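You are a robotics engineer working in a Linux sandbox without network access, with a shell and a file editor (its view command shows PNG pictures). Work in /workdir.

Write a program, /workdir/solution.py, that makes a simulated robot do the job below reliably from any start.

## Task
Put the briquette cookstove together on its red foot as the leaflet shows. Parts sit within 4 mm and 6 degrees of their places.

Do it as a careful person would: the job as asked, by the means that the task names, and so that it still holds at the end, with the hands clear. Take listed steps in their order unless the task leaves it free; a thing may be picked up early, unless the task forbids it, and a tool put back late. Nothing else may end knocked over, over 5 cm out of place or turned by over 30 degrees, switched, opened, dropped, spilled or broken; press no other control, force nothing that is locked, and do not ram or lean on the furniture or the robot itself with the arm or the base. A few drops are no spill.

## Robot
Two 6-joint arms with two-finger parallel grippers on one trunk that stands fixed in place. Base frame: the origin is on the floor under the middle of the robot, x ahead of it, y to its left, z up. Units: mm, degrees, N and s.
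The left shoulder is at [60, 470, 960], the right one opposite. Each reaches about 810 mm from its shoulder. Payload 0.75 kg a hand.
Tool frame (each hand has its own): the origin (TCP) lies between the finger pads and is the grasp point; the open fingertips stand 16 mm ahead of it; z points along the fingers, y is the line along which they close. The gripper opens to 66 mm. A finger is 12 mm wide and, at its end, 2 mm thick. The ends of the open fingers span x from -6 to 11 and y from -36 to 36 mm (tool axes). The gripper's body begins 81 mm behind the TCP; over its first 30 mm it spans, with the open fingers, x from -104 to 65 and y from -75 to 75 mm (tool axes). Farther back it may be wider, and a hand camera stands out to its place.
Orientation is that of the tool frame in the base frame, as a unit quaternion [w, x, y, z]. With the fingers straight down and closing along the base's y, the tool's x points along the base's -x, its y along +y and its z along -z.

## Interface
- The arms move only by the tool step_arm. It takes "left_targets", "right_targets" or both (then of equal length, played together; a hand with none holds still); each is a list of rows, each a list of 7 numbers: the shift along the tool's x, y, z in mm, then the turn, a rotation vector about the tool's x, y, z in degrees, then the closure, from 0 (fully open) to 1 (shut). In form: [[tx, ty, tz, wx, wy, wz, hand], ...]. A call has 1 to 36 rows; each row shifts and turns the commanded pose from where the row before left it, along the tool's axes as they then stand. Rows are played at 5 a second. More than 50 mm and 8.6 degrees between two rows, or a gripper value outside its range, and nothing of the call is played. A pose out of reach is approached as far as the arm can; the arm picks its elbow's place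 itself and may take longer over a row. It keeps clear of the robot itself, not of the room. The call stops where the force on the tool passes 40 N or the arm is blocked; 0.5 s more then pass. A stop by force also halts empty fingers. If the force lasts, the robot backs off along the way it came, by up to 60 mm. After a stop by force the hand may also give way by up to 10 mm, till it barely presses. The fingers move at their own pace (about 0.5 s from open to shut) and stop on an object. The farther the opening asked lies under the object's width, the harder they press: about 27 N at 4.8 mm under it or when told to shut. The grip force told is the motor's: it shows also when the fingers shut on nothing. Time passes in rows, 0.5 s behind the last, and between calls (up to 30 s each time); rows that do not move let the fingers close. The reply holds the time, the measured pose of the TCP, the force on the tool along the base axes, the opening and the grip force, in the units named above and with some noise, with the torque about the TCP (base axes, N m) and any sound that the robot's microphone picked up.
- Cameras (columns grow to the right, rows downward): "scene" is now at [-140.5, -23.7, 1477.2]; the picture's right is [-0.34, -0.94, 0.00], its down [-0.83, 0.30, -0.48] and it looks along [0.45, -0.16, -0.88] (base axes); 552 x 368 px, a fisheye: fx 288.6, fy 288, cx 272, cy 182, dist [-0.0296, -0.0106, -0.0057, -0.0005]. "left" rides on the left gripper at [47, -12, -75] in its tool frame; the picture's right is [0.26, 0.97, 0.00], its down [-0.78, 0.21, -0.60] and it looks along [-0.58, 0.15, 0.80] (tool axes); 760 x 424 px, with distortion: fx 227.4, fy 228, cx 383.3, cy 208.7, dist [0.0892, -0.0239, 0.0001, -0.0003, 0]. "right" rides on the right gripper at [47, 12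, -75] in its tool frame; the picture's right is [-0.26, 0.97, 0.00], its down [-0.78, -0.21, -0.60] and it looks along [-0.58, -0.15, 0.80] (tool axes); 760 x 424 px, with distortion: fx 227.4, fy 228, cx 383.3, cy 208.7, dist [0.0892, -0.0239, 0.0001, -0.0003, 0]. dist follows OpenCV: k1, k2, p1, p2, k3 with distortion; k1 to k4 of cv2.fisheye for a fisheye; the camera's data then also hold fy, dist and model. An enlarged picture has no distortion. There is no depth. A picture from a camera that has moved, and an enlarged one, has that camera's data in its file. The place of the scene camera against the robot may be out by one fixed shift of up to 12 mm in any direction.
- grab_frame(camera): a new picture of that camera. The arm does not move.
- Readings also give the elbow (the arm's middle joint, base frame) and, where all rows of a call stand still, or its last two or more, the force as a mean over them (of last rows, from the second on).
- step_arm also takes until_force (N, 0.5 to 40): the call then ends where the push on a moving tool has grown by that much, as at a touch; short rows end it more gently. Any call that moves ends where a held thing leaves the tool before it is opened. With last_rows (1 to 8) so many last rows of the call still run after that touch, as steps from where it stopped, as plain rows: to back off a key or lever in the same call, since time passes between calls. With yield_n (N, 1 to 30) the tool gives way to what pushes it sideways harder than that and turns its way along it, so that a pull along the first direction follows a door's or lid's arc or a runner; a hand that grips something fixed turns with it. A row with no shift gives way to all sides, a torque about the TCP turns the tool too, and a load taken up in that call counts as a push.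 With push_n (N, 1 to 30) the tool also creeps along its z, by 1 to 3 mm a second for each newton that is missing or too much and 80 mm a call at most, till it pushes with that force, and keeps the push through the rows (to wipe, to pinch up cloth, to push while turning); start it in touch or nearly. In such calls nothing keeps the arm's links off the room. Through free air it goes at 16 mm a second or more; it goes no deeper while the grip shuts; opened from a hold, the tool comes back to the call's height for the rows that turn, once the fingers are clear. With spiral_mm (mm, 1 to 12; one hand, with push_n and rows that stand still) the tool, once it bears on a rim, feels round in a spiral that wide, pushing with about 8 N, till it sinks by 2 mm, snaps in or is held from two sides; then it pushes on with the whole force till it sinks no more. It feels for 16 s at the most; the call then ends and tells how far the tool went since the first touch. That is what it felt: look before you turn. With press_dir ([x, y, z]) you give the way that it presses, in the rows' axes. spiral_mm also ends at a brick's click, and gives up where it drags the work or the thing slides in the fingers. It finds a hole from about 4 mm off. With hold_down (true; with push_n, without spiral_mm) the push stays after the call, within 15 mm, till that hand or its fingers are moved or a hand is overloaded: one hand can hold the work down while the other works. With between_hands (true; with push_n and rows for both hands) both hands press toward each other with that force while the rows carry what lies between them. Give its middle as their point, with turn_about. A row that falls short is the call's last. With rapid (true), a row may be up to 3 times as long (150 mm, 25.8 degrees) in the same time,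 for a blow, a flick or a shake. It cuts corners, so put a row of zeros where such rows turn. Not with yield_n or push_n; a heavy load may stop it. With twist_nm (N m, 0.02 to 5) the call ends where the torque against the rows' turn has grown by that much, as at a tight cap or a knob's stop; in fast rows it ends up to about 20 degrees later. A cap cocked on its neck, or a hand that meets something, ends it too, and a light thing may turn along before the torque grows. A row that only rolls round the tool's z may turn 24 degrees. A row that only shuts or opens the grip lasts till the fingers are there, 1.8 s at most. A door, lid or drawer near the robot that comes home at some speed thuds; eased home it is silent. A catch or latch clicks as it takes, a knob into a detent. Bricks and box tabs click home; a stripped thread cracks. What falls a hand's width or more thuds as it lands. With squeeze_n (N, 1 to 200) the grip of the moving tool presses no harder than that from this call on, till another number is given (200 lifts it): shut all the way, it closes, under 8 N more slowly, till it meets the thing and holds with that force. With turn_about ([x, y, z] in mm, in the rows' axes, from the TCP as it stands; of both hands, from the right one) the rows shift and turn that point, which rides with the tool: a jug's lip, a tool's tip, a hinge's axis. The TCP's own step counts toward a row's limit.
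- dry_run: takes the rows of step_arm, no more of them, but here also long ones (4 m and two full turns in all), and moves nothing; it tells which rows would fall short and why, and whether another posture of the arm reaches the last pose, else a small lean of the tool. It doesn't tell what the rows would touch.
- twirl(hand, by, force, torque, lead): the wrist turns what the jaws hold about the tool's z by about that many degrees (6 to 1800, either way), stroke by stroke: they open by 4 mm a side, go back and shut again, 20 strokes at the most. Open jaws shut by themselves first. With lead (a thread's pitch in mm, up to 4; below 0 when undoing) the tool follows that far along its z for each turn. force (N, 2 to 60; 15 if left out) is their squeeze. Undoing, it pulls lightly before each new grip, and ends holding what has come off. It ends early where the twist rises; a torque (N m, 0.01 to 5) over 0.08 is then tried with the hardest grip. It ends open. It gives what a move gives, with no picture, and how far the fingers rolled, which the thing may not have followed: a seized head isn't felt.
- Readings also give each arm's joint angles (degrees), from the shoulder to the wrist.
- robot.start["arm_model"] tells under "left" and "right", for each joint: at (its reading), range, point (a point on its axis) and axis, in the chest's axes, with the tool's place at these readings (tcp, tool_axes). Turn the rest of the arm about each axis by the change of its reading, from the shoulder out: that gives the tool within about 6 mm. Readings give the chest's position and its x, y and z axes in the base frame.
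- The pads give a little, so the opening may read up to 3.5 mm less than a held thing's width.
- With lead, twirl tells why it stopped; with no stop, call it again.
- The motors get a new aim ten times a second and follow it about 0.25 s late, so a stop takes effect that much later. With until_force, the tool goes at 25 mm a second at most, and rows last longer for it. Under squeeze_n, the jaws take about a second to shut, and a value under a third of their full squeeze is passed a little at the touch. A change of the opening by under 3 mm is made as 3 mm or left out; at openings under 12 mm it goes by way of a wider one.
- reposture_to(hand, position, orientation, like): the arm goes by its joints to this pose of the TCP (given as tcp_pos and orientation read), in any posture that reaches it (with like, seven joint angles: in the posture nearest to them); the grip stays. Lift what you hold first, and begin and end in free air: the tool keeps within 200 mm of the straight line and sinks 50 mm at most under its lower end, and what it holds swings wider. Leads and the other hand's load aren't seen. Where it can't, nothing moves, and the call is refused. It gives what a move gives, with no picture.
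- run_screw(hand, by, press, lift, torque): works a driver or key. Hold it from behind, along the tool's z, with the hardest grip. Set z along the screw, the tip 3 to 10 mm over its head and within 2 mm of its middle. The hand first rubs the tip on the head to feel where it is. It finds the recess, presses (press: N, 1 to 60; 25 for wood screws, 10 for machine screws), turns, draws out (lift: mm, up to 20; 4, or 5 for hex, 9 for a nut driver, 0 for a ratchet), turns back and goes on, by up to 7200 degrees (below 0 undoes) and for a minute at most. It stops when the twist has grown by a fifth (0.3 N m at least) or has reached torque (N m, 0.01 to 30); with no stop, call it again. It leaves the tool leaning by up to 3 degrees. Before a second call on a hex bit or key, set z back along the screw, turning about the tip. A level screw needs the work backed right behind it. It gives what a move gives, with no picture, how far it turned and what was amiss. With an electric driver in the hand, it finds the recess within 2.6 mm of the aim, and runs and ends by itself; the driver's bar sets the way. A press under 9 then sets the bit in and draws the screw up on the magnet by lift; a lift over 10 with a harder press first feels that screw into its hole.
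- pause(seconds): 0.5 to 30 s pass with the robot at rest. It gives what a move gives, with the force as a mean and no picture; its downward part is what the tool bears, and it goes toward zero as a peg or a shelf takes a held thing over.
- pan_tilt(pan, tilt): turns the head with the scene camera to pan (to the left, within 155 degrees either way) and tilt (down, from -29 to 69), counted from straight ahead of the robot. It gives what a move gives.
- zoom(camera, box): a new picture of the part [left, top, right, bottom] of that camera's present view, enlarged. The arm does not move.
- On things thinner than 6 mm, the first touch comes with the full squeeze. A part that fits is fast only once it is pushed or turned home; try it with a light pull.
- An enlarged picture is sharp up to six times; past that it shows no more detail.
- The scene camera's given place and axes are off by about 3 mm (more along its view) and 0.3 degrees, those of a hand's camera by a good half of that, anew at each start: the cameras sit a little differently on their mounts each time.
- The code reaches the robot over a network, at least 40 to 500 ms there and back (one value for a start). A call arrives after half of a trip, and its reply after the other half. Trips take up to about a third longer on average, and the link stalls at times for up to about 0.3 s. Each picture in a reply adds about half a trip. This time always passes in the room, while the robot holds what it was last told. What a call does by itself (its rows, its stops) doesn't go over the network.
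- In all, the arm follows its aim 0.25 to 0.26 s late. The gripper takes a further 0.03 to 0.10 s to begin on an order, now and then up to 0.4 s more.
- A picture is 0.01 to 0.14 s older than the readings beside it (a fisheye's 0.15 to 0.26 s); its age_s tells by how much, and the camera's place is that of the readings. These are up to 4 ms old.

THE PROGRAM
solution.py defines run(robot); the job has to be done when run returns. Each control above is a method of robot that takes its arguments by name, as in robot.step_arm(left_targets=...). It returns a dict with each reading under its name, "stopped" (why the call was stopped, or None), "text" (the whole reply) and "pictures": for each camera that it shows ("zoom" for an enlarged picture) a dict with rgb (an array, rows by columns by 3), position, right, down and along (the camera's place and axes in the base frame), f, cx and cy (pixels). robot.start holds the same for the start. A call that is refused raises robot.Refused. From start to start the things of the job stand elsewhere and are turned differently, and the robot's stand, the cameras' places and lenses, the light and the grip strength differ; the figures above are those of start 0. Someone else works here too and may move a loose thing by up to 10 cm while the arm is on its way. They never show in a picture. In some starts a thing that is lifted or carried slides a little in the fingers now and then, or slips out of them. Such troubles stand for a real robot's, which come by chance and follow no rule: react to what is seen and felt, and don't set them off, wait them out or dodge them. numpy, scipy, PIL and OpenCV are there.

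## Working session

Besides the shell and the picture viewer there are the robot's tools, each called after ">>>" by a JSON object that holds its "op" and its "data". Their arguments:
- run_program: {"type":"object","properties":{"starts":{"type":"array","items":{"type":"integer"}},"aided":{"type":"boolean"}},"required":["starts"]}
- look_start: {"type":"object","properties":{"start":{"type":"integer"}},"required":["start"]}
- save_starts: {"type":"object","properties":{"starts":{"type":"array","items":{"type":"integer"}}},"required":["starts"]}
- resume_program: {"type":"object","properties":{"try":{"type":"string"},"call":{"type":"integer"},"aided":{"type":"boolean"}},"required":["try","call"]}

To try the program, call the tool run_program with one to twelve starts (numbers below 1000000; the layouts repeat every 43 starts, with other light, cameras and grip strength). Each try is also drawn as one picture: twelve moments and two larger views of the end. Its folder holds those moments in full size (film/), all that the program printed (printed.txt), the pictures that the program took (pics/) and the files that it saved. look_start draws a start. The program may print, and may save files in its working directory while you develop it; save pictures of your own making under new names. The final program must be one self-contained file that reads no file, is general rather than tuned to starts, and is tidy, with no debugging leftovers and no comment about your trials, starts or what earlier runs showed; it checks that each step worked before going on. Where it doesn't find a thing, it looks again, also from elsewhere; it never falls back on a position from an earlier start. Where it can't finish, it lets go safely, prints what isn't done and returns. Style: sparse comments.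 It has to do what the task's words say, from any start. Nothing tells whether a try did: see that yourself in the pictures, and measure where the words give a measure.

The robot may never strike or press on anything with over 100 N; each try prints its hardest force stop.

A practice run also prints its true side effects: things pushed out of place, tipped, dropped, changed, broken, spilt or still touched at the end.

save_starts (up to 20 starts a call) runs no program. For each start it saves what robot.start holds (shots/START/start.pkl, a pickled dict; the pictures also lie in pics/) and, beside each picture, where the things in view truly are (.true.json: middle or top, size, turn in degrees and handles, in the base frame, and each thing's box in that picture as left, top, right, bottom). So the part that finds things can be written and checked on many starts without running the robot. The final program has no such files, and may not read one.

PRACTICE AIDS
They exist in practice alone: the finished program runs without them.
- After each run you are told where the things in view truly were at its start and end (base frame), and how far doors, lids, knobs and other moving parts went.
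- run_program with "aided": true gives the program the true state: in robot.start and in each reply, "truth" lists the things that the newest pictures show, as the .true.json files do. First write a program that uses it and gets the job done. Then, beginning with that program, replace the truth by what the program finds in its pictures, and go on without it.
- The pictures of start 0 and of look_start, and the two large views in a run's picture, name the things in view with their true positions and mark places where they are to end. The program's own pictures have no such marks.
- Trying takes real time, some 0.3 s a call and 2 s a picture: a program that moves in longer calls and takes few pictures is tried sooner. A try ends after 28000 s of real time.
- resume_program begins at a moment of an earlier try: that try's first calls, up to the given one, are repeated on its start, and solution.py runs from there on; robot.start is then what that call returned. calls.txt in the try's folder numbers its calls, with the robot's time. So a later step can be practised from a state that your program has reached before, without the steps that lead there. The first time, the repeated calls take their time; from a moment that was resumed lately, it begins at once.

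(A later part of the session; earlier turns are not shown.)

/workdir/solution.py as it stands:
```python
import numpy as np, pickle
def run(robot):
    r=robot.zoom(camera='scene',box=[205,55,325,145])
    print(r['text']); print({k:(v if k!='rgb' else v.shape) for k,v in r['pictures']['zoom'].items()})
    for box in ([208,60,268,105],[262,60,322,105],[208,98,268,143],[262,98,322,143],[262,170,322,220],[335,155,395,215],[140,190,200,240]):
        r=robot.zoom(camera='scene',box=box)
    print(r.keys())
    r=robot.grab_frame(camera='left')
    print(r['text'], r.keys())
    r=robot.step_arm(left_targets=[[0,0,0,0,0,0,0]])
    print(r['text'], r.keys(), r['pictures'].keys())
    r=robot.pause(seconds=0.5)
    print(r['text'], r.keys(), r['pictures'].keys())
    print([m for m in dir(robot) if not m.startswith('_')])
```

>>> {"op": "run_program", "data": {"starts": [4], "aided": true}}

```text
start 4: the program ran to its end; ended at 3 s after 11 calls; force stops 0; side effects: none; picture: runs/003_start4/film.png
truly, at the start (base frame, mm): stove foot middle [464.0, -180.0, 756.0], turned 173.0 degrees; ash cup middle [627.0, -168.0, 751.0], turned -47.0 degrees; pillar middle [386.0, 282.0, 778.0], turned -66.0 degrees; pillar middle [424.0, 194.0, 778.0], turned -66.0 degrees; grate middle [612.0, 95.0, 749.0], turned -140.0 degrees; clay liner middle [437.0, -3.0, 776.0], turned 40.0 degrees; stove jacket middle [664.0, -298.0, 790.0], turned -157.0 degrees; top ring middle [540.0, -465.0, 755.0], turned -101.0 degrees; pot rest middle [403.0, -364.0, 770.0], turned -92.0 degrees; pot rest middle [401.0, -412.0, 770.0], turned -92.0 degrees; pot rest middle [399.0, -460.0, 770.0], turned -92.0 degrees; pillar block middle [405.0, 238.0, 753.0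], turned -66.0 degrees; slotted holder middle [401.0, -412.0, 751.0], turned -92.0 degrees
truly, at the end (base frame, mm): stove foot middle [464.0, -180.0, 756.0], turned 173.0 degrees; ash cup middle [627.0, -168.0, 751.0], turned -47.0 degrees; pillar middle [386.0, 282.0, 778.0], turned -66.0 degrees; pillar middle [405.0, 238.0, 778.0], turned -66.0 degrees; pillar middle [424.0, 194.0, 778.0], turned -66.0 degrees; grate middle [612.0, 95.0, 749.0], turned -140.0 degrees; clay liner middle [437.0, -3.0, 776.0], turned 40.0 degrees; stove jacket middle [664.0, -298.0, 790.0], turned -157.0 degrees; top ring middle [540.0, -465.0, 755.0], turned -101.0 degrees; pot rest middle [403.0, -364.0, 770.0], turned -92.0 degrees; pot rest middle [401.0, -412.0, 770.0], turned -92.0 degrees; pot rest middle [399.0, -460.0, 770.0], turned -92.0 degrees; pillar block middle [405.0, 238.0, 753.0], turned -66.0 degrees; slotted holder middle [401.0, -412.0, 751.0], turned -92.0 degrees
-0.16, 0.45, -0.13]
left_moment: [0.05, 0.08, -0.01]
left_opening: 66.0
left_gripper_force: 0.1
left_joint angles: [53.9, 26.4, 0.0, 65.9, 0.0, 88.6, 53.7]
left_elbow: [170.1, 319.0, 1201.9]
right_tcp_pos: [356.1, -218.8, 995.0]
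right_orientation: [-0.004, 0.0, 1.0, -0.003]
right_wrist_force: [2.5, 1.6, 1.8]
right_mean force: [2.11, 1.46, 1.55]
right_moment: [-0.09, 0.19, -0.04]
right_opening: 66.0
right_gripper_force: 0.0
right_joint angles: [40.2, 6.9, 0.0, 93.8, 0.1, 79.8, 40.2]
right_elbow: [133.0, -408.0, 1251.1]
left joints allow a turn about the tool's z of: [220.0, -120.0]
chest position: [-0.0, 0.1, 960.0]
chest axes: [[1.0, 0.0, 0.0], [0.0, 1.0, 0.0], [0.0, 0.0, 1.0]]
head pan, tilt: [-7.9, 48.5] dict_keys(['stopped', 'text', 'clock', 'left_tcp_pos', 'left_orientation', 'left_wrist_force', 'left_mean force', 'left_moment', 'left_opening', 'left_gripper_force', 'left_joint angles', 'left_elbow', 'right_tcp_pos', 'right_orientation', 'right_wrist_force', 'right_mean force', 'right_moment', 'right_opening', 'right_gripper_force', 'right_joint angles', 'right_elbow', "left joints allow a turn about the tool's z of", 'chest position', 'chest axes', 'head pan, tilt', 'truth', 'pictures']) dict_keys([])
clock: 2.8
left_tcp_pos: [345.2, 79.6, 991.0]
left_orientation: [-0.005, 0.001, 1.0, 0.006]
left_wrist_force: [-0.4, 0.3, 0.5]
left_mean force: [-0.6, 0.69, 0.18]
left_moment: [0.06, 0.1, -0.01]
left_opening: 66.0
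left_gripper_force: 0.0
left_joint angles: [53.9, 26.4, 0.0, 65.9, 0.0, 88.6, 53.7]
left_elbow: [170.1, 319.0, 1201.9]
right_tcp_pos: [356.1, -218.9, 994.9]
right_orientation: [-0.004, 0.0, 1.0, -0.003]
right_wrist_force: [1.5, 2.0, 1.6]
right_mean force: [2.1, 1.47, 1.48]
right_moment: [-0.07, 0.18, -0.03]
right_opening: 66.0
right_gripper_force: 0.1
right_joint angles: [40.2, 6.9, 0.0, 93.8, 0.1, 79.8, 40.2]
right_elbow: [133.0, -408.0, 1251.1]
chest position: [-0.0, 0.1, 960.0]
chest axes: [[1.0, 0.0, 0.0], [0.0, 1.0, 0.0], [0.0, 0.0, 1.0]]
head pan, tilt: [-7.9, 48.5] dict_keys(['stopped', 'text', 'clock', 'left_tcp_pos', 'left_orientation', 'left_wrist_force', 'left_mean force', 'left_moment', 'left_opening', 'left_gripper_force', 'left_joint angles', 'left_elbow', 'right_tcp_pos', 'right_orientation', 'right_wrist_force', 'right_mean force', 'right_moment', 'right_opening', 'right_gripper_force', 'right_joint angles', 'right_elbow', 'chest position', 'chest axes', 'head pan, tilt', 'truth', 'pictures']) dict_keys([])
['Refused', 'start']
```

```bash
cd /workdir; ls -R runs/003_start4 | head -60; cat runs/003_start4/printed.txt | head -70; cat runs/003_start4/calls.txt
```

```text
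runs/003_start4:
calls.txt
film
film.png
pics
printed.txt
solution.py

runs/003_start4/film:
00_0s.png
01_0s.png
02_0s.png
03_0s.png
04_0s.png
05_0s.png
06_3s.png
07_3s.png
08_3s.png
09_3s.png
10_3s.png
11_3s.png

runs/003_start4/pics:
000_left.json
000_left.png
000_right.json
000_right.png
000_scene.json
000_scene.png
001_zoom.json
001_zoom.png
002_zoom.json
002_zoom.png
003_zoom.json
003_zoom.png
004_zoom.json
004_zoom.png
005_zoom.json
005_zoom.png
006_zoom.json
006_zoom.png
007_zoom.json
007_zoom.png
008_zoom.json
008_zoom.png
009_left.json
009_left.png
4.19 times; it has an f, cx and cy of its own
{'position': array([-121.5,  -11.9, 1495.1]), 'right': array([-0.1375, -0.9905,  0.    ]), 'down': array([-0.7422,  0.103 , -0.6622]), 'along': array([ 0.6559, -0.0911, -0.7493]), 'f': 1208.2, 'cx': 309.3, 'cy': 647.8, 'age_s': 0.229, 'rgb': (552, 552, 3)}
dict_keys(['stopped', 'text', '7.14 times; it has an f, cx and cy of its own', 'truth', 'pictures'])
taken dict_keys(['stopped', 'text', 'taken', 'truth', 'pictures'])
clock: 1.8
left_tcp_pos: [345.1, 79.7, 991.0]
left_orientation: [-0.005, 0.001, 1.0, 0.006]
left_wrist_force: [-0.9, 1.0, 0.7]
left_mean force: [-0.16, 0.45, -0.13]
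left_moment: [0.05, 0.08, -0.01]
left_opening: 66.0
left_gripper_force: 0.1
left_joint angles: [53.9, 26.4, 0.0, 65.9, 0.0, 88.6, 53.7]
left_elbow: [170.1, 319.0, 1201.9]
right_tcp_pos: [356.1, -218.8, 995.0]
right_orientation: [-0.004, 0.0, 1.0, -0.003]
right_wrist_force: [2.5, 1.6, 1.8]
right_mean force: [2.11, 1.46, 1.55]
right_moment: [-0.09, 0.19, -0.04]
right_opening: 66.0
right_gripper_force: 0.0
right_joint angles: [40.2, 6.9, 0.0, 93.8, 0.1, 79.8, 40.2]
right_elbow: [133.0, -408.0, 1251.1]
left joints allow a turn about the tool's z of: [220.0, -120.0]
chest position: [-0.0, 0.1, 960.0]
chest axes: [[1.0, 0.0, 0.0], [0.0, 1.0, 0.0], [0.0, 0.0, 1.0]]
head pan, tilt: [-7.9, 48.5] dict_keys(['stopped', 'text', 'clock', 'left_tcp_pos', 'left_orientation', 'left_wrist_force', 'left_mean force', 'left_moment', 'left_opening', 'left_gripper_force', 'left_joint angles', 'left_elbow', 'right_tcp_pos', 'right_orientation', 'right_wrist_force', 'right_mean force', 'right_moment', 'right_opening', 'right_gripper_force', 'right_joint angles', 'right_elbow', "left joints allow a turn about the tool's z of", 'chest position', 'chest axes', 'head pan, tilt', 'truth', 'pictures']) dict_keys([])
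clock: 2.8
left_tcp_pos: [345.2, 79.6, 991.0]
left_orientation: [-0.005, 0.001, 1.0, 0.006]
left_wrist_force: [-0.4, 0.3, 0.5]
left_mean force: [-0.6, 0.69, 0.18]
left_moment: [0.06, 0.1, -0.01]
left_opening: 66.0
left_gripper_force: 0.0
left_joint angles: [53.9, 26.4, 0.0, 65.9, 0.0, 88.6, 53.7]
left_elbow: [170.1, 319.0, 1201.9]
right_tcp_pos: [356.1, -218.9, 994.9]
right_orientation: [-0.004, 0.0, 1.0, -0.003]
right_wrist_force: [1.5, 2.0, 1.6]
right_mean force: [2.1, 1.47, 1.48]
right_moment: [-0.07, 0.18, -0.03]
right_opening: 66.0
right_gripper_force: 0.1
right_joint angles: [40.2, 6.9, 0.0, 93.8, 0.1, 79.8, 40.2]
right_elbow: [133.0, -408.0, 1251.1]
chest position: [-0.0, 0.1, 960.0]
chest axes: [[1.0, 0.0, 0.0], [0.0, 1.0, 0.0], [0.0, 0.0, 1.0]]
head pan, tilt: [-7.9, 48.5] dict_keys(['stopped', 'text', 'clock', 'left_tcp_pos', 'left_orientation', 'left_wrist_force', 'left_mean force', 'left_moment', 'left_opening', 'left_gripper_force', 'left_joint angles', 'left_elbow', 'right_tcp_pos', 'right_orientation', 'right_wrist_force', 'right_mean force', 'right_moment', 'right_opening', 'right_gripper_force', 'right_joint angles', 'right_elbow', 'chest position', 'chest axes', 'head pan, tilt', 'truth', 'pictures']) dict_keys([])
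['Refused', 'start']
1 0.1 s zoom
2 0.2 s zoom
3 0.3 s zoom
4 0.4 s zoom
5 0.5 s zoom
6 0.6 s zoom
7 0.7 s zoom
8 0.8 s zoom
9 0.9 s grab_frame
10 1.8 s step_arm
11 2.8 s pause
```

```bash
cd /workdir; python3 -c "
import numpy as np
from PIL import Image
d='runs/003_start4/pics/'
ims=[np.array(Image.open(d+f'00{i}_zoom.png').convert('RGB')) for i in range(1,9)]
print([i.shape for i in ims])
Image.fromarray(np.vstack([np.hstack(ims[1:3]),np.hstack(ims[3:5])])).resize((1500,1500),Image.LANCZOS).save('pics/leaf.png')
Image.fromarray(np.vstack([np.hstack([ims[0],ims[5]]),np.hstack(ims[6:8])])).save('pics/parts.png')
"
```

```text
[(552, 552, 3), (552, 552, 3), (552, 552, 3), (552, 552, 3), (552, 552, 3), (552, 552, 3), (552, 552, 3), (552, 552, 3)]
```

View /workdir/pics/leaf.png

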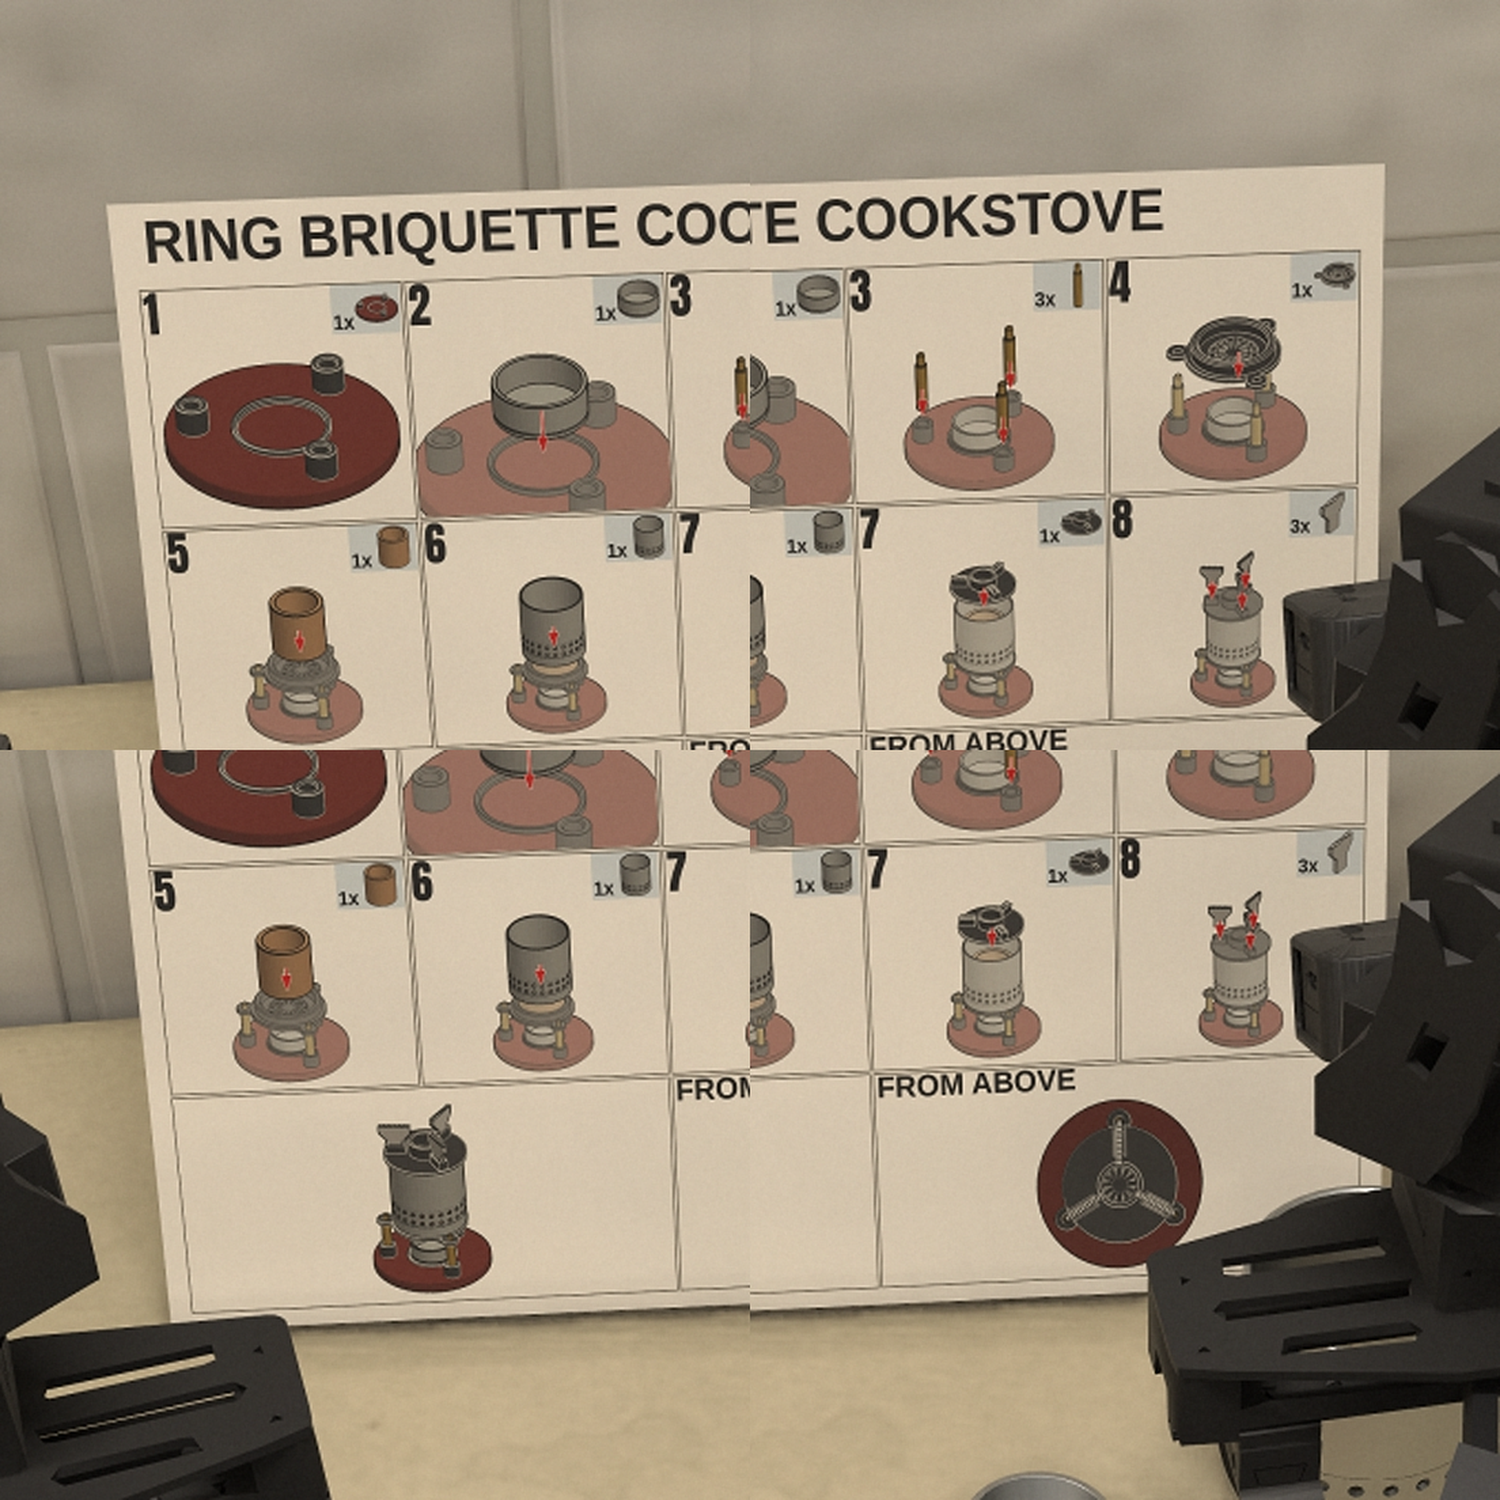

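View /workdir/pics/parts.png

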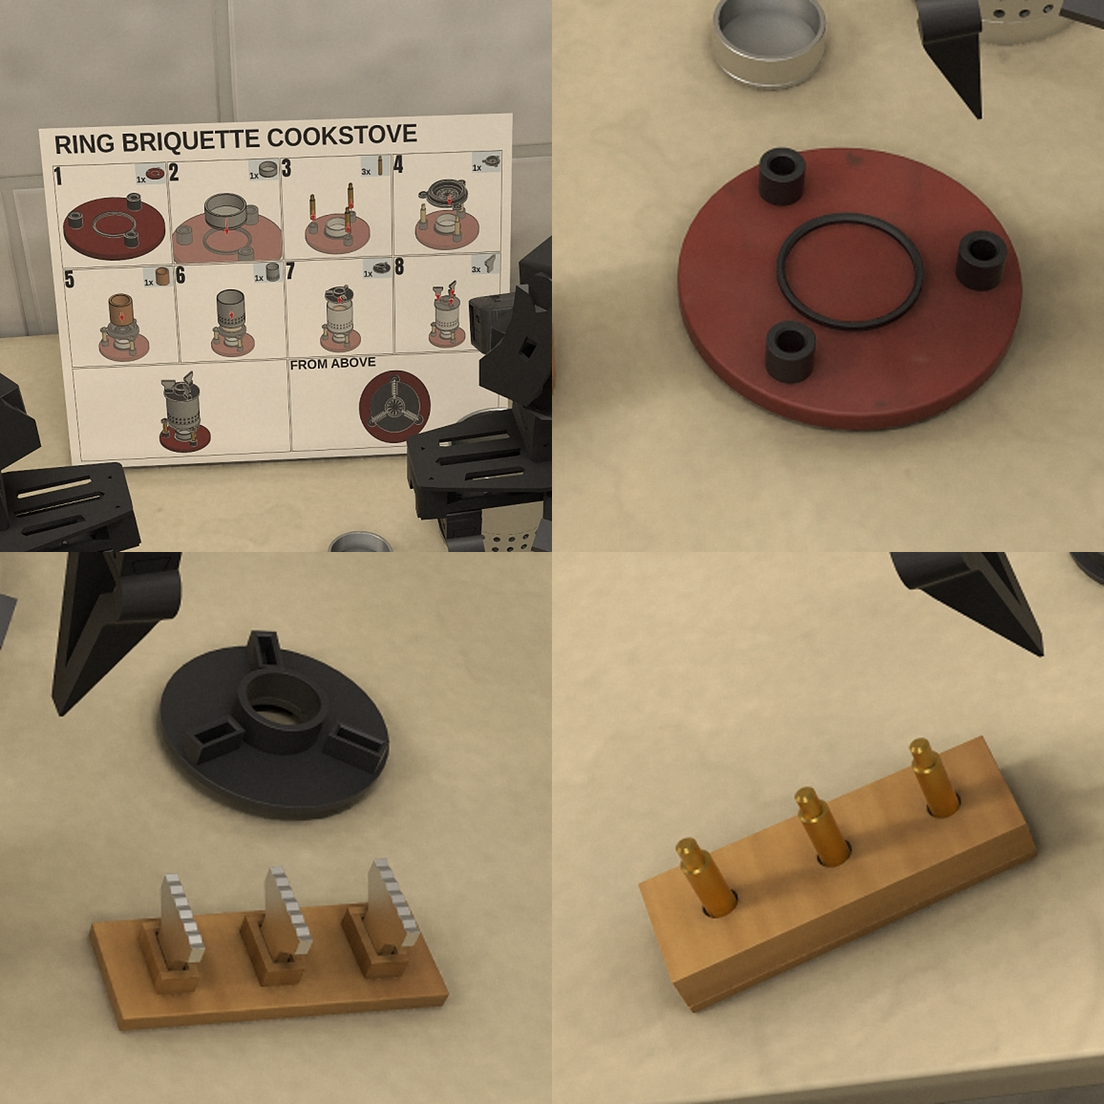

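```bash
mkdir -p /workdir/dev && cd /workdir && cat > dev/base.py <<'E'
import numpy as np, pickle, time
from scipy.spatial.transform import Rotation as Rot
import cv2

def rotv(v): return cv2.Rodrigues(np.asarray(v,float).reshape(3,1))[0]
def logr(R): return Rot.from_matrix(R).as_rotvec()
def Rz(a): a=np.radians(a); c,s=np.cos(a),np.sin(a); return np.array([[c,-s,0],[s,c,0],[0,0,1.]])
def Ry(a): a=np.radians(a); c,s=np.cos(a),np.sin(a); return np.array([[c,0,s],[0,1,0],[-s,0,c]])
def Rx(a): a=np.radians(a); c,s=np.cos(a),np.sin(a); return np.array([[1,0,0],[0,c,-s],[0,s,c]])
def pose(R=None,p=(0,0,0)):
    T=np.eye(4); T[:3,3]=p
    if R is not None: T[:3,:3]=R
    return T
def inv(T): return pose(T[:3,:3].T,-T[:3,:3].T@T[:3,3])
def qmat(q): return Rot.from_quat([q[1],q[2],q[3],q[0]]).as_matrix()
def tool(p,az,tilt):
    return pose(Rz(az)@Ry(180-tilt),p)
SH={'left':np.array([60,470,960.]),'right':np.array([60,-470,960.])}
def measured(r,h): return pose(qmat(r[h+'_orientation']),r[h+'_tcp_pos'])
def azim(h,p): d=np.asarray(p)[:2]-SH[h][:2]; return np.degrees(np.arctan2(d[1],d[0]))
def rows_between(A,B,grip,step=40,turn=8):
    w=logr(A[:3,:3].T@B[:3,:3]); d=B[:3,3]-A[:3,3]
    n=int(max(1,np.ceil(np.linalg.norm(d)/step),np.ceil(np.degrees(np.linalg.norm(w))/turn)))
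    out=[];R=A[:3,:3]
    for i in range(n):
        out.append([*map(float,R.T@d/n),*map(float,np.degrees(w)/n),float(grip)]); R=R@rotv(w/n)
    return out
class Arms:
    def __init__(s,robot):
        s.robot=robot; s.r=robot.start; s.cmd={h:measured(s.r,h) for h in SH}; s.grip={h:0. for h in SH}
    def go(s,h,T,still=0,step=40,**kw):
        rows=rows_between(s.cmd[h],T,s.grip[h],step)+[[0]*6+[s.grip[h]]]*still
        for i in range(0,len(rows),36):
            s.r=s.robot.step_arm(**{h+'_targets':rows[i:i+36]},**kw)
        s.cmd[h]=T.copy()
        M=measured(s.r,h)
        print(h,'t',s.r['clock'],'cmd',T[:3,3].round(1),'err',(M[:3,3]-T[:3,3]).round(1),np.degrees(logr(M[:3,:3]@T[:3,:3].T)).round(1),'F',s.r[h+'_wrist_force'],'q',s.r[h+'_joint angles'],s.r['stopped'])
        return s.r
def project(pic,P):
    d=np.atleast_2d(P)-pic['position']
    x,y,z=d@pic['right'],d@pic['down'],d@pic['along']
    fy=pic.get('fy',pic['f'])
    if pic.get('model')=='fisheye':
        r=np.hypot(x,y)+1e-9; t=np.arctan2(r,z); k=pic['dist']
        td=t*(1+k[0]*t**2+k[1]*t**4+k[2]*t**6+k[3]*t**8); a,b=x*td/r,y*td/r
    else:
        a,b=x/z,y/z
        if 'dist' in pic:
            k1,k2,p1,p2,k3=pic['dist']; r2=a*a+b*b; g=1+k1*r2+k2*r2**2+k3*r2**3
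            a,b=a*g+2*p1*a*b+p2*(r2+2*a*a),b*g+p1*(r2+2*b*b)+2*p2*a*b
    return np.stack([pic['cx']+pic['f']*a,pic['cy']+fy*b],-1)
E
cat > dev/e1.py <<'E'
TR={'foot':(464,-180,756),'cup':(627,-168,751),'grate':(612,95,749),'liner':(437,-3,776),'jacket':(664,-298,790),'ring':(540,-465,755),'holder':(401,-412,765),'block':(405,238,775)}
def run(robot):
    A=Arms(robot); shots=[]
    def snap(cam,p,rad,tag):
        pic=robot.grab_frame(camera=cam)['pictures'][cam]
        c=project(pic,np.array(p,float))[0]; w=max(pic['f']*rad/np.linalg.norm(np.array(p)-pic['position']),20)
        H,W=pic['rgb'].shape[:2]
        box=[max(0,c[0]-w),max(0,c[1]-w),min(W,c[0]+w),min(H,c[1]+w)]
        try:
            z=robot.zoom(camera=cam,box=[int(b) for b in box])['pictures']['zoom']
            shots.append((tag,cam,pic,z,box))
        except robot.Refused as e: print('refused',e)
    def view(h,name,tilt,back,rad,daz=0):
        p=np.array(TR[name],float); az=azim(h,p)+daz
        T=tool(p,az,tilt); T[:3,3]-=T[:3,2]*back+T[:3,0]*(-15)
        A.go(h,T,still=2); snap(h,p,rad,name)
    view('left','block',20,130,90)
    view('left','grate',50,130,80)
    view('left','grate',60,100,80)
    A.go('left',tool((480,100,950),-40,50))
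    view('left','liner',45,130,70)
    A.go('left',tool((350,400,1000),0,20))
    view('right','holder',0,130,90)
    view('right','holder',30,130,90,daz=-70)
    A.go('right',tool((450,-450,950),0,20))
    view('right','ring',25,120,70)
    view('right','ring',55,120,70)
    A.go('right',tool((500,-400,980),0,50))
    view('right','jacket',55,180,90)
    view('right','cup',50,170,50)
    view('right','foot',30,150,100)
    A.go('right',tool((350,-600,1050),0,20))
    robot.pan_tilt(pan=0,tilt=45)
    for n,p in TR.items(): snap('scene',p,85,n)
    pickle.dump(shots,open('shots.pkl','wb'))
E
cat dev/base.py dev/e1.py > solution.py
```

```text
(no output)
```

>>> {"op": "run_program", "data": {"starts": [4]}}

```text
start 4: the program ran to its end; ended at 39 s after 55 calls; force stops 0; side effects: none; picture: runs/004_start4/film.png
truly, at the start (base frame, mm): stove foot middle [464.0, -180.0, 756.0], turned 173.0 degrees; ash cup middle [627.0, -168.0, 751.0], turned -47.0 degrees; pillar middle [386.0, 282.0, 778.0], turned -66.0 degrees; pillar middle [424.0, 194.0, 778.0], turned -66.0 degrees; grate middle [612.0, 95.0, 749.0], turned -140.0 degrees; clay liner middle [437.0, -3.0, 776.0], turned 40.0 degrees; stove jacket middle [664.0, -298.0, 790.0], turned -157.0 degrees; top ring middle [540.0, -465.0, 755.0], turned -101.0 degrees; pot rest middle [403.0, -364.0, 770.0], turned -92.0 degrees; pot rest middle [401.0, -412.0, 770.0], turned -92.0 degrees; pot rest middle [399.0, -460.0, 770.0], turned -92.0 degrees; pillar block middle [405.0, 238.0, 753.0], turned -66.0 degrees; slotted holder middle [401.0, -412.0, 751.0], turned -92.0 degrees
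truly, at the end (base frame, mm): stove foot middle [464.0, -180.0, 756.0], turned 173.0 degrees; ash cup middle [627.0, -168.0, 751.0], turned -47.0 degrees; pillar middle [386.0, 282.0, 778.0], turned -66.0 degrees; pillar middle [405.0, 238.0, 778.0], turned -66.0 degrees; pillar middle [424.0, 194.0, 778.0], turned -66.0 degrees; grate middle [612.0, 95.0, 749.0], turned -140.0 degrees; clay liner middle [437.0, -3.0, 776.0], turned 40.0 degrees; stove jacket middle [664.0, -298.0, 790.0], turned -157.0 degrees; top ring middle [540.0, -465.0, 755.0], turned -101.0 degrees; pot rest middle [403.0, -364.0, 770.0], turned -92.0 degrees; pot rest middle [401.0, -412.0, 770.0], turned -92.0 degrees; pot rest middle [399.0, -460.0, 770.0], turned -92.0 degrees; pillar block middle [405.0, 238.0, 753.0], turned -66.0 degrees; slotted holder middle [401.0, -412.0, 751.0], turned -92.0 degrees
left t 2.2 cmd [356.4 270.7 892. ] err [-0.9 -1.9 -3.2] [-0.2  0.4  0.2] F [6.2, -5.3, -1.4] q [34.1, -1.1, 0.0, 129.0, 0.6, 32.4, -0.1] None
left t 4.6 cmd [521.6 156.4 821.1] err [-2.2  1.2  2.7] [-0.2  0.5  0.2] F [-6.3, 4.2, 3.0] q [34.2, 32.1, 0.0, 107.7, -1.0, -9.5, 1.3] None
left t 6.2 cmd [534.2 147.9 786. ] err [-1.  -0.1  4. ] [-0.3  0.5  0.3] F [-4.3, 4.1, 4.1] q [34.3, 41.3, 0.0, 107.1, 0.2, -28.0, 0.5] None
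left t 8.1 cmd [480. 100. 950.] err [ 10.9  16.5 -58.7] [-0.8 -0.8  1.4] F [-0.3, -0.7, -4.1] q [39.6, 23.4, 0.0, 107.1, 22.8, -1.7, -22.1] None
left t 10.0 cmd [373.1  77.2 857.3] err [ 21.1   4.5 -37.3] [-2.5 -2.6  1.6] F [2.3, -1.3, 3.4] q [49.2, 27.5, 0.0, 117.6, -0.6, -13.6, -0.2] None
left t 13.3 cmd [ 350.  400. 1000.] err [  0.4  11.  -62.1] [-1.  -1.4  0.2] F [0.0, -2.7, -5.5] q [14.5, -18.9, 0.0, 136.6, 173.3, -41.6, -161.1] None
right t 15.5 cmd [ 386.2 -414.5  895. ] err [1.7 2.3 5.1] [ 0.7 -0.6 -0. ] F [1.5, 1.1, 3.7] q [9.6, 2.9, 0.0, 118.5, 0.7, 57.9, -0.4] None
right t 18.7 cmd [ 362.4 -344.2  870.1] err [-1.6 -0.4  2.3] [ 0.7 -0.3  0.2] F [-4.6, -5.5, -0.2] q [40.0, 8.7, 0.0, 123.4, -34.8, 58.2, 121.7] None
right t 21.4 cmd [ 450. -450.  950.] err [-3.   1.8 -2.9] [0.5 0.3 0.2] F [-5.8, -0.3, -3.0] q [3.6, -2.1, 0.0, 117.1, -0.9, 45.4, 3.9] None
right t 23.0 cmd [ 475.7 -465.7  857.4] err [1.2 2.7 4.6] [ 0.8 -0.3  0. ] F [0.5, 0.1, 4.2] q [0.6, 9.9, 0.0, 122.6, 2.2, 22.2, -1.8] None
right t 25.2 cmd [ 433.1 -466.1  811.5] err [3.8 2.3 4.5] [ 0.9 -0.5  0.1] F [2.8, -0.2, 3.8] q [0.6, 19.2, 0.0, 149.7, -0.9, -44.4, 1.3] None
right t 27.5 cmd [ 500. -400.  980.] err [ -2.8  -2.1 -13. ] [-0.1  1.3  0.2] F [1.3, -1.8, -4.4] q [13.2, -3.1, 0.0, 126.1, 133.3, -13.3, -125.5] None
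right t 29.9 cmd [ 513.9 -340.7  881. ] err [ 2.  -0.9  6.7] [ 0.6 -0.4 -0. ] F [0.6, 0.3, 4.2] q [15.5, 13.2, 0.0, 129.3, -2.0, -18.0, 2.0] None
right t 31.6 cmd [ 503.5 -233.8  848.8] err [-0.9 -1.1  3.1] [ 0.3 -0.  -0.2] F [-6.6, -3.8, 1.8] q [27.9, 21.4, 0.0, 121.0, -0.8, -12.6, 1.0] None
right t 33.4 cmd [ 392.5 -231.3  878.4] err [ 1.8 -0.1 -4.5] [-0.2  0.6 -0.2] F [6.3, 4.2, -3.2] q [35.4, 6.4, 0.0, 126.4, 0.7, 17.9, -0.5] None
right t 36.4 cmd [ 350. -600. 1050.] err [-4.1  2.5 -3.5] [ 1.1 -0.2  0.2] F [-5.8, 3.7, -3.4] q [-31.2, -19.7, 0.0, 115.2, 12.2, 68.1, -34.2] None
```

```bash
cd /workdir; python3 -c "
import pickle,numpy as np,cv2
from PIL import Image
S=pickle.load(open('runs/004_start4/shots.pkl','rb'))
for s in S: print(s[0],s[1],s[3]['rgb'].shape,s[3]['f'],np.round(s[4]))
def sheet(L,n,name):
    ims=[]
    for s in L:
        im=s[3]['rgb']; 
        if s[1]!='scene': im=im[::-1,::-1]
        im=(255*(im/255.)**0.7).astype(np.uint8)
        ims.append(cv2.resize(im,(760,760)))
    while len(ims)%n: ims.append(ims[0]*0)
    Image.fromarray(np.vstack([np.hstack(ims[i:i+n]) for i in range(0,len(ims),n)])).save(name)
sheet(S[:4],2,'pics/a.png'); sheet(S[4:8],2,'pics/b.png'); sheet(S[8:11]+S[13:14],2,'pics/c.png')
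"
```

```text
block left (422, 760, 3) 514.3 [284.  33. 478. 227.]
grate left (422, 760, 3) 594.1 [295.  42. 462. 209.]
grate left (422, 760, 3) 510.3 [281.  38. 476. 233.]
liner left (422, 760, 3) 584.6 [260.  65. 429. 234.]
holder right (422, 760, 3) 534.9 [290.  30. 476. 217.]
holder right (422, 760, 3) 528.3 [295.  33. 483. 222.]
ring right (422, 760, 3) 650.6 [306.  52. 458. 204.]
ring right (422, 760, 3) 643.4 [304.  47. 460. 203.]
jacket right (422, 760, 3) 651.7 [308.  26. 462. 180.]
cup right (422, 760, 3) 1137.7 [342.  68. 431. 157.]
foot right (422, 760, 3) 507.6 [290.  27. 487. 224.]
foot scene (552, 552, 3) 2059.2 [301. 191. 352. 242.]
cup scene (552, 552, 3) 2059.2 [295. 160. 341. 206.]
grate scene (552, 552, 3) 2059.2 [223. 163. 269. 210.]
liner scene (552, 552, 3) 2059.2 [246. 193. 300. 247.]
jacket scene (552, 552, 3) 2059.2 [329. 146. 374. 191.]
ring scene (552, 552, 3) 2059.2 [375. 176. 420. 221.]
holder scene (552, 552, 3) 2059.2 [371. 203. 421. 253.]
block scene (552, 552, 3) 2059.2 [170. 201. 223. 254.]
```

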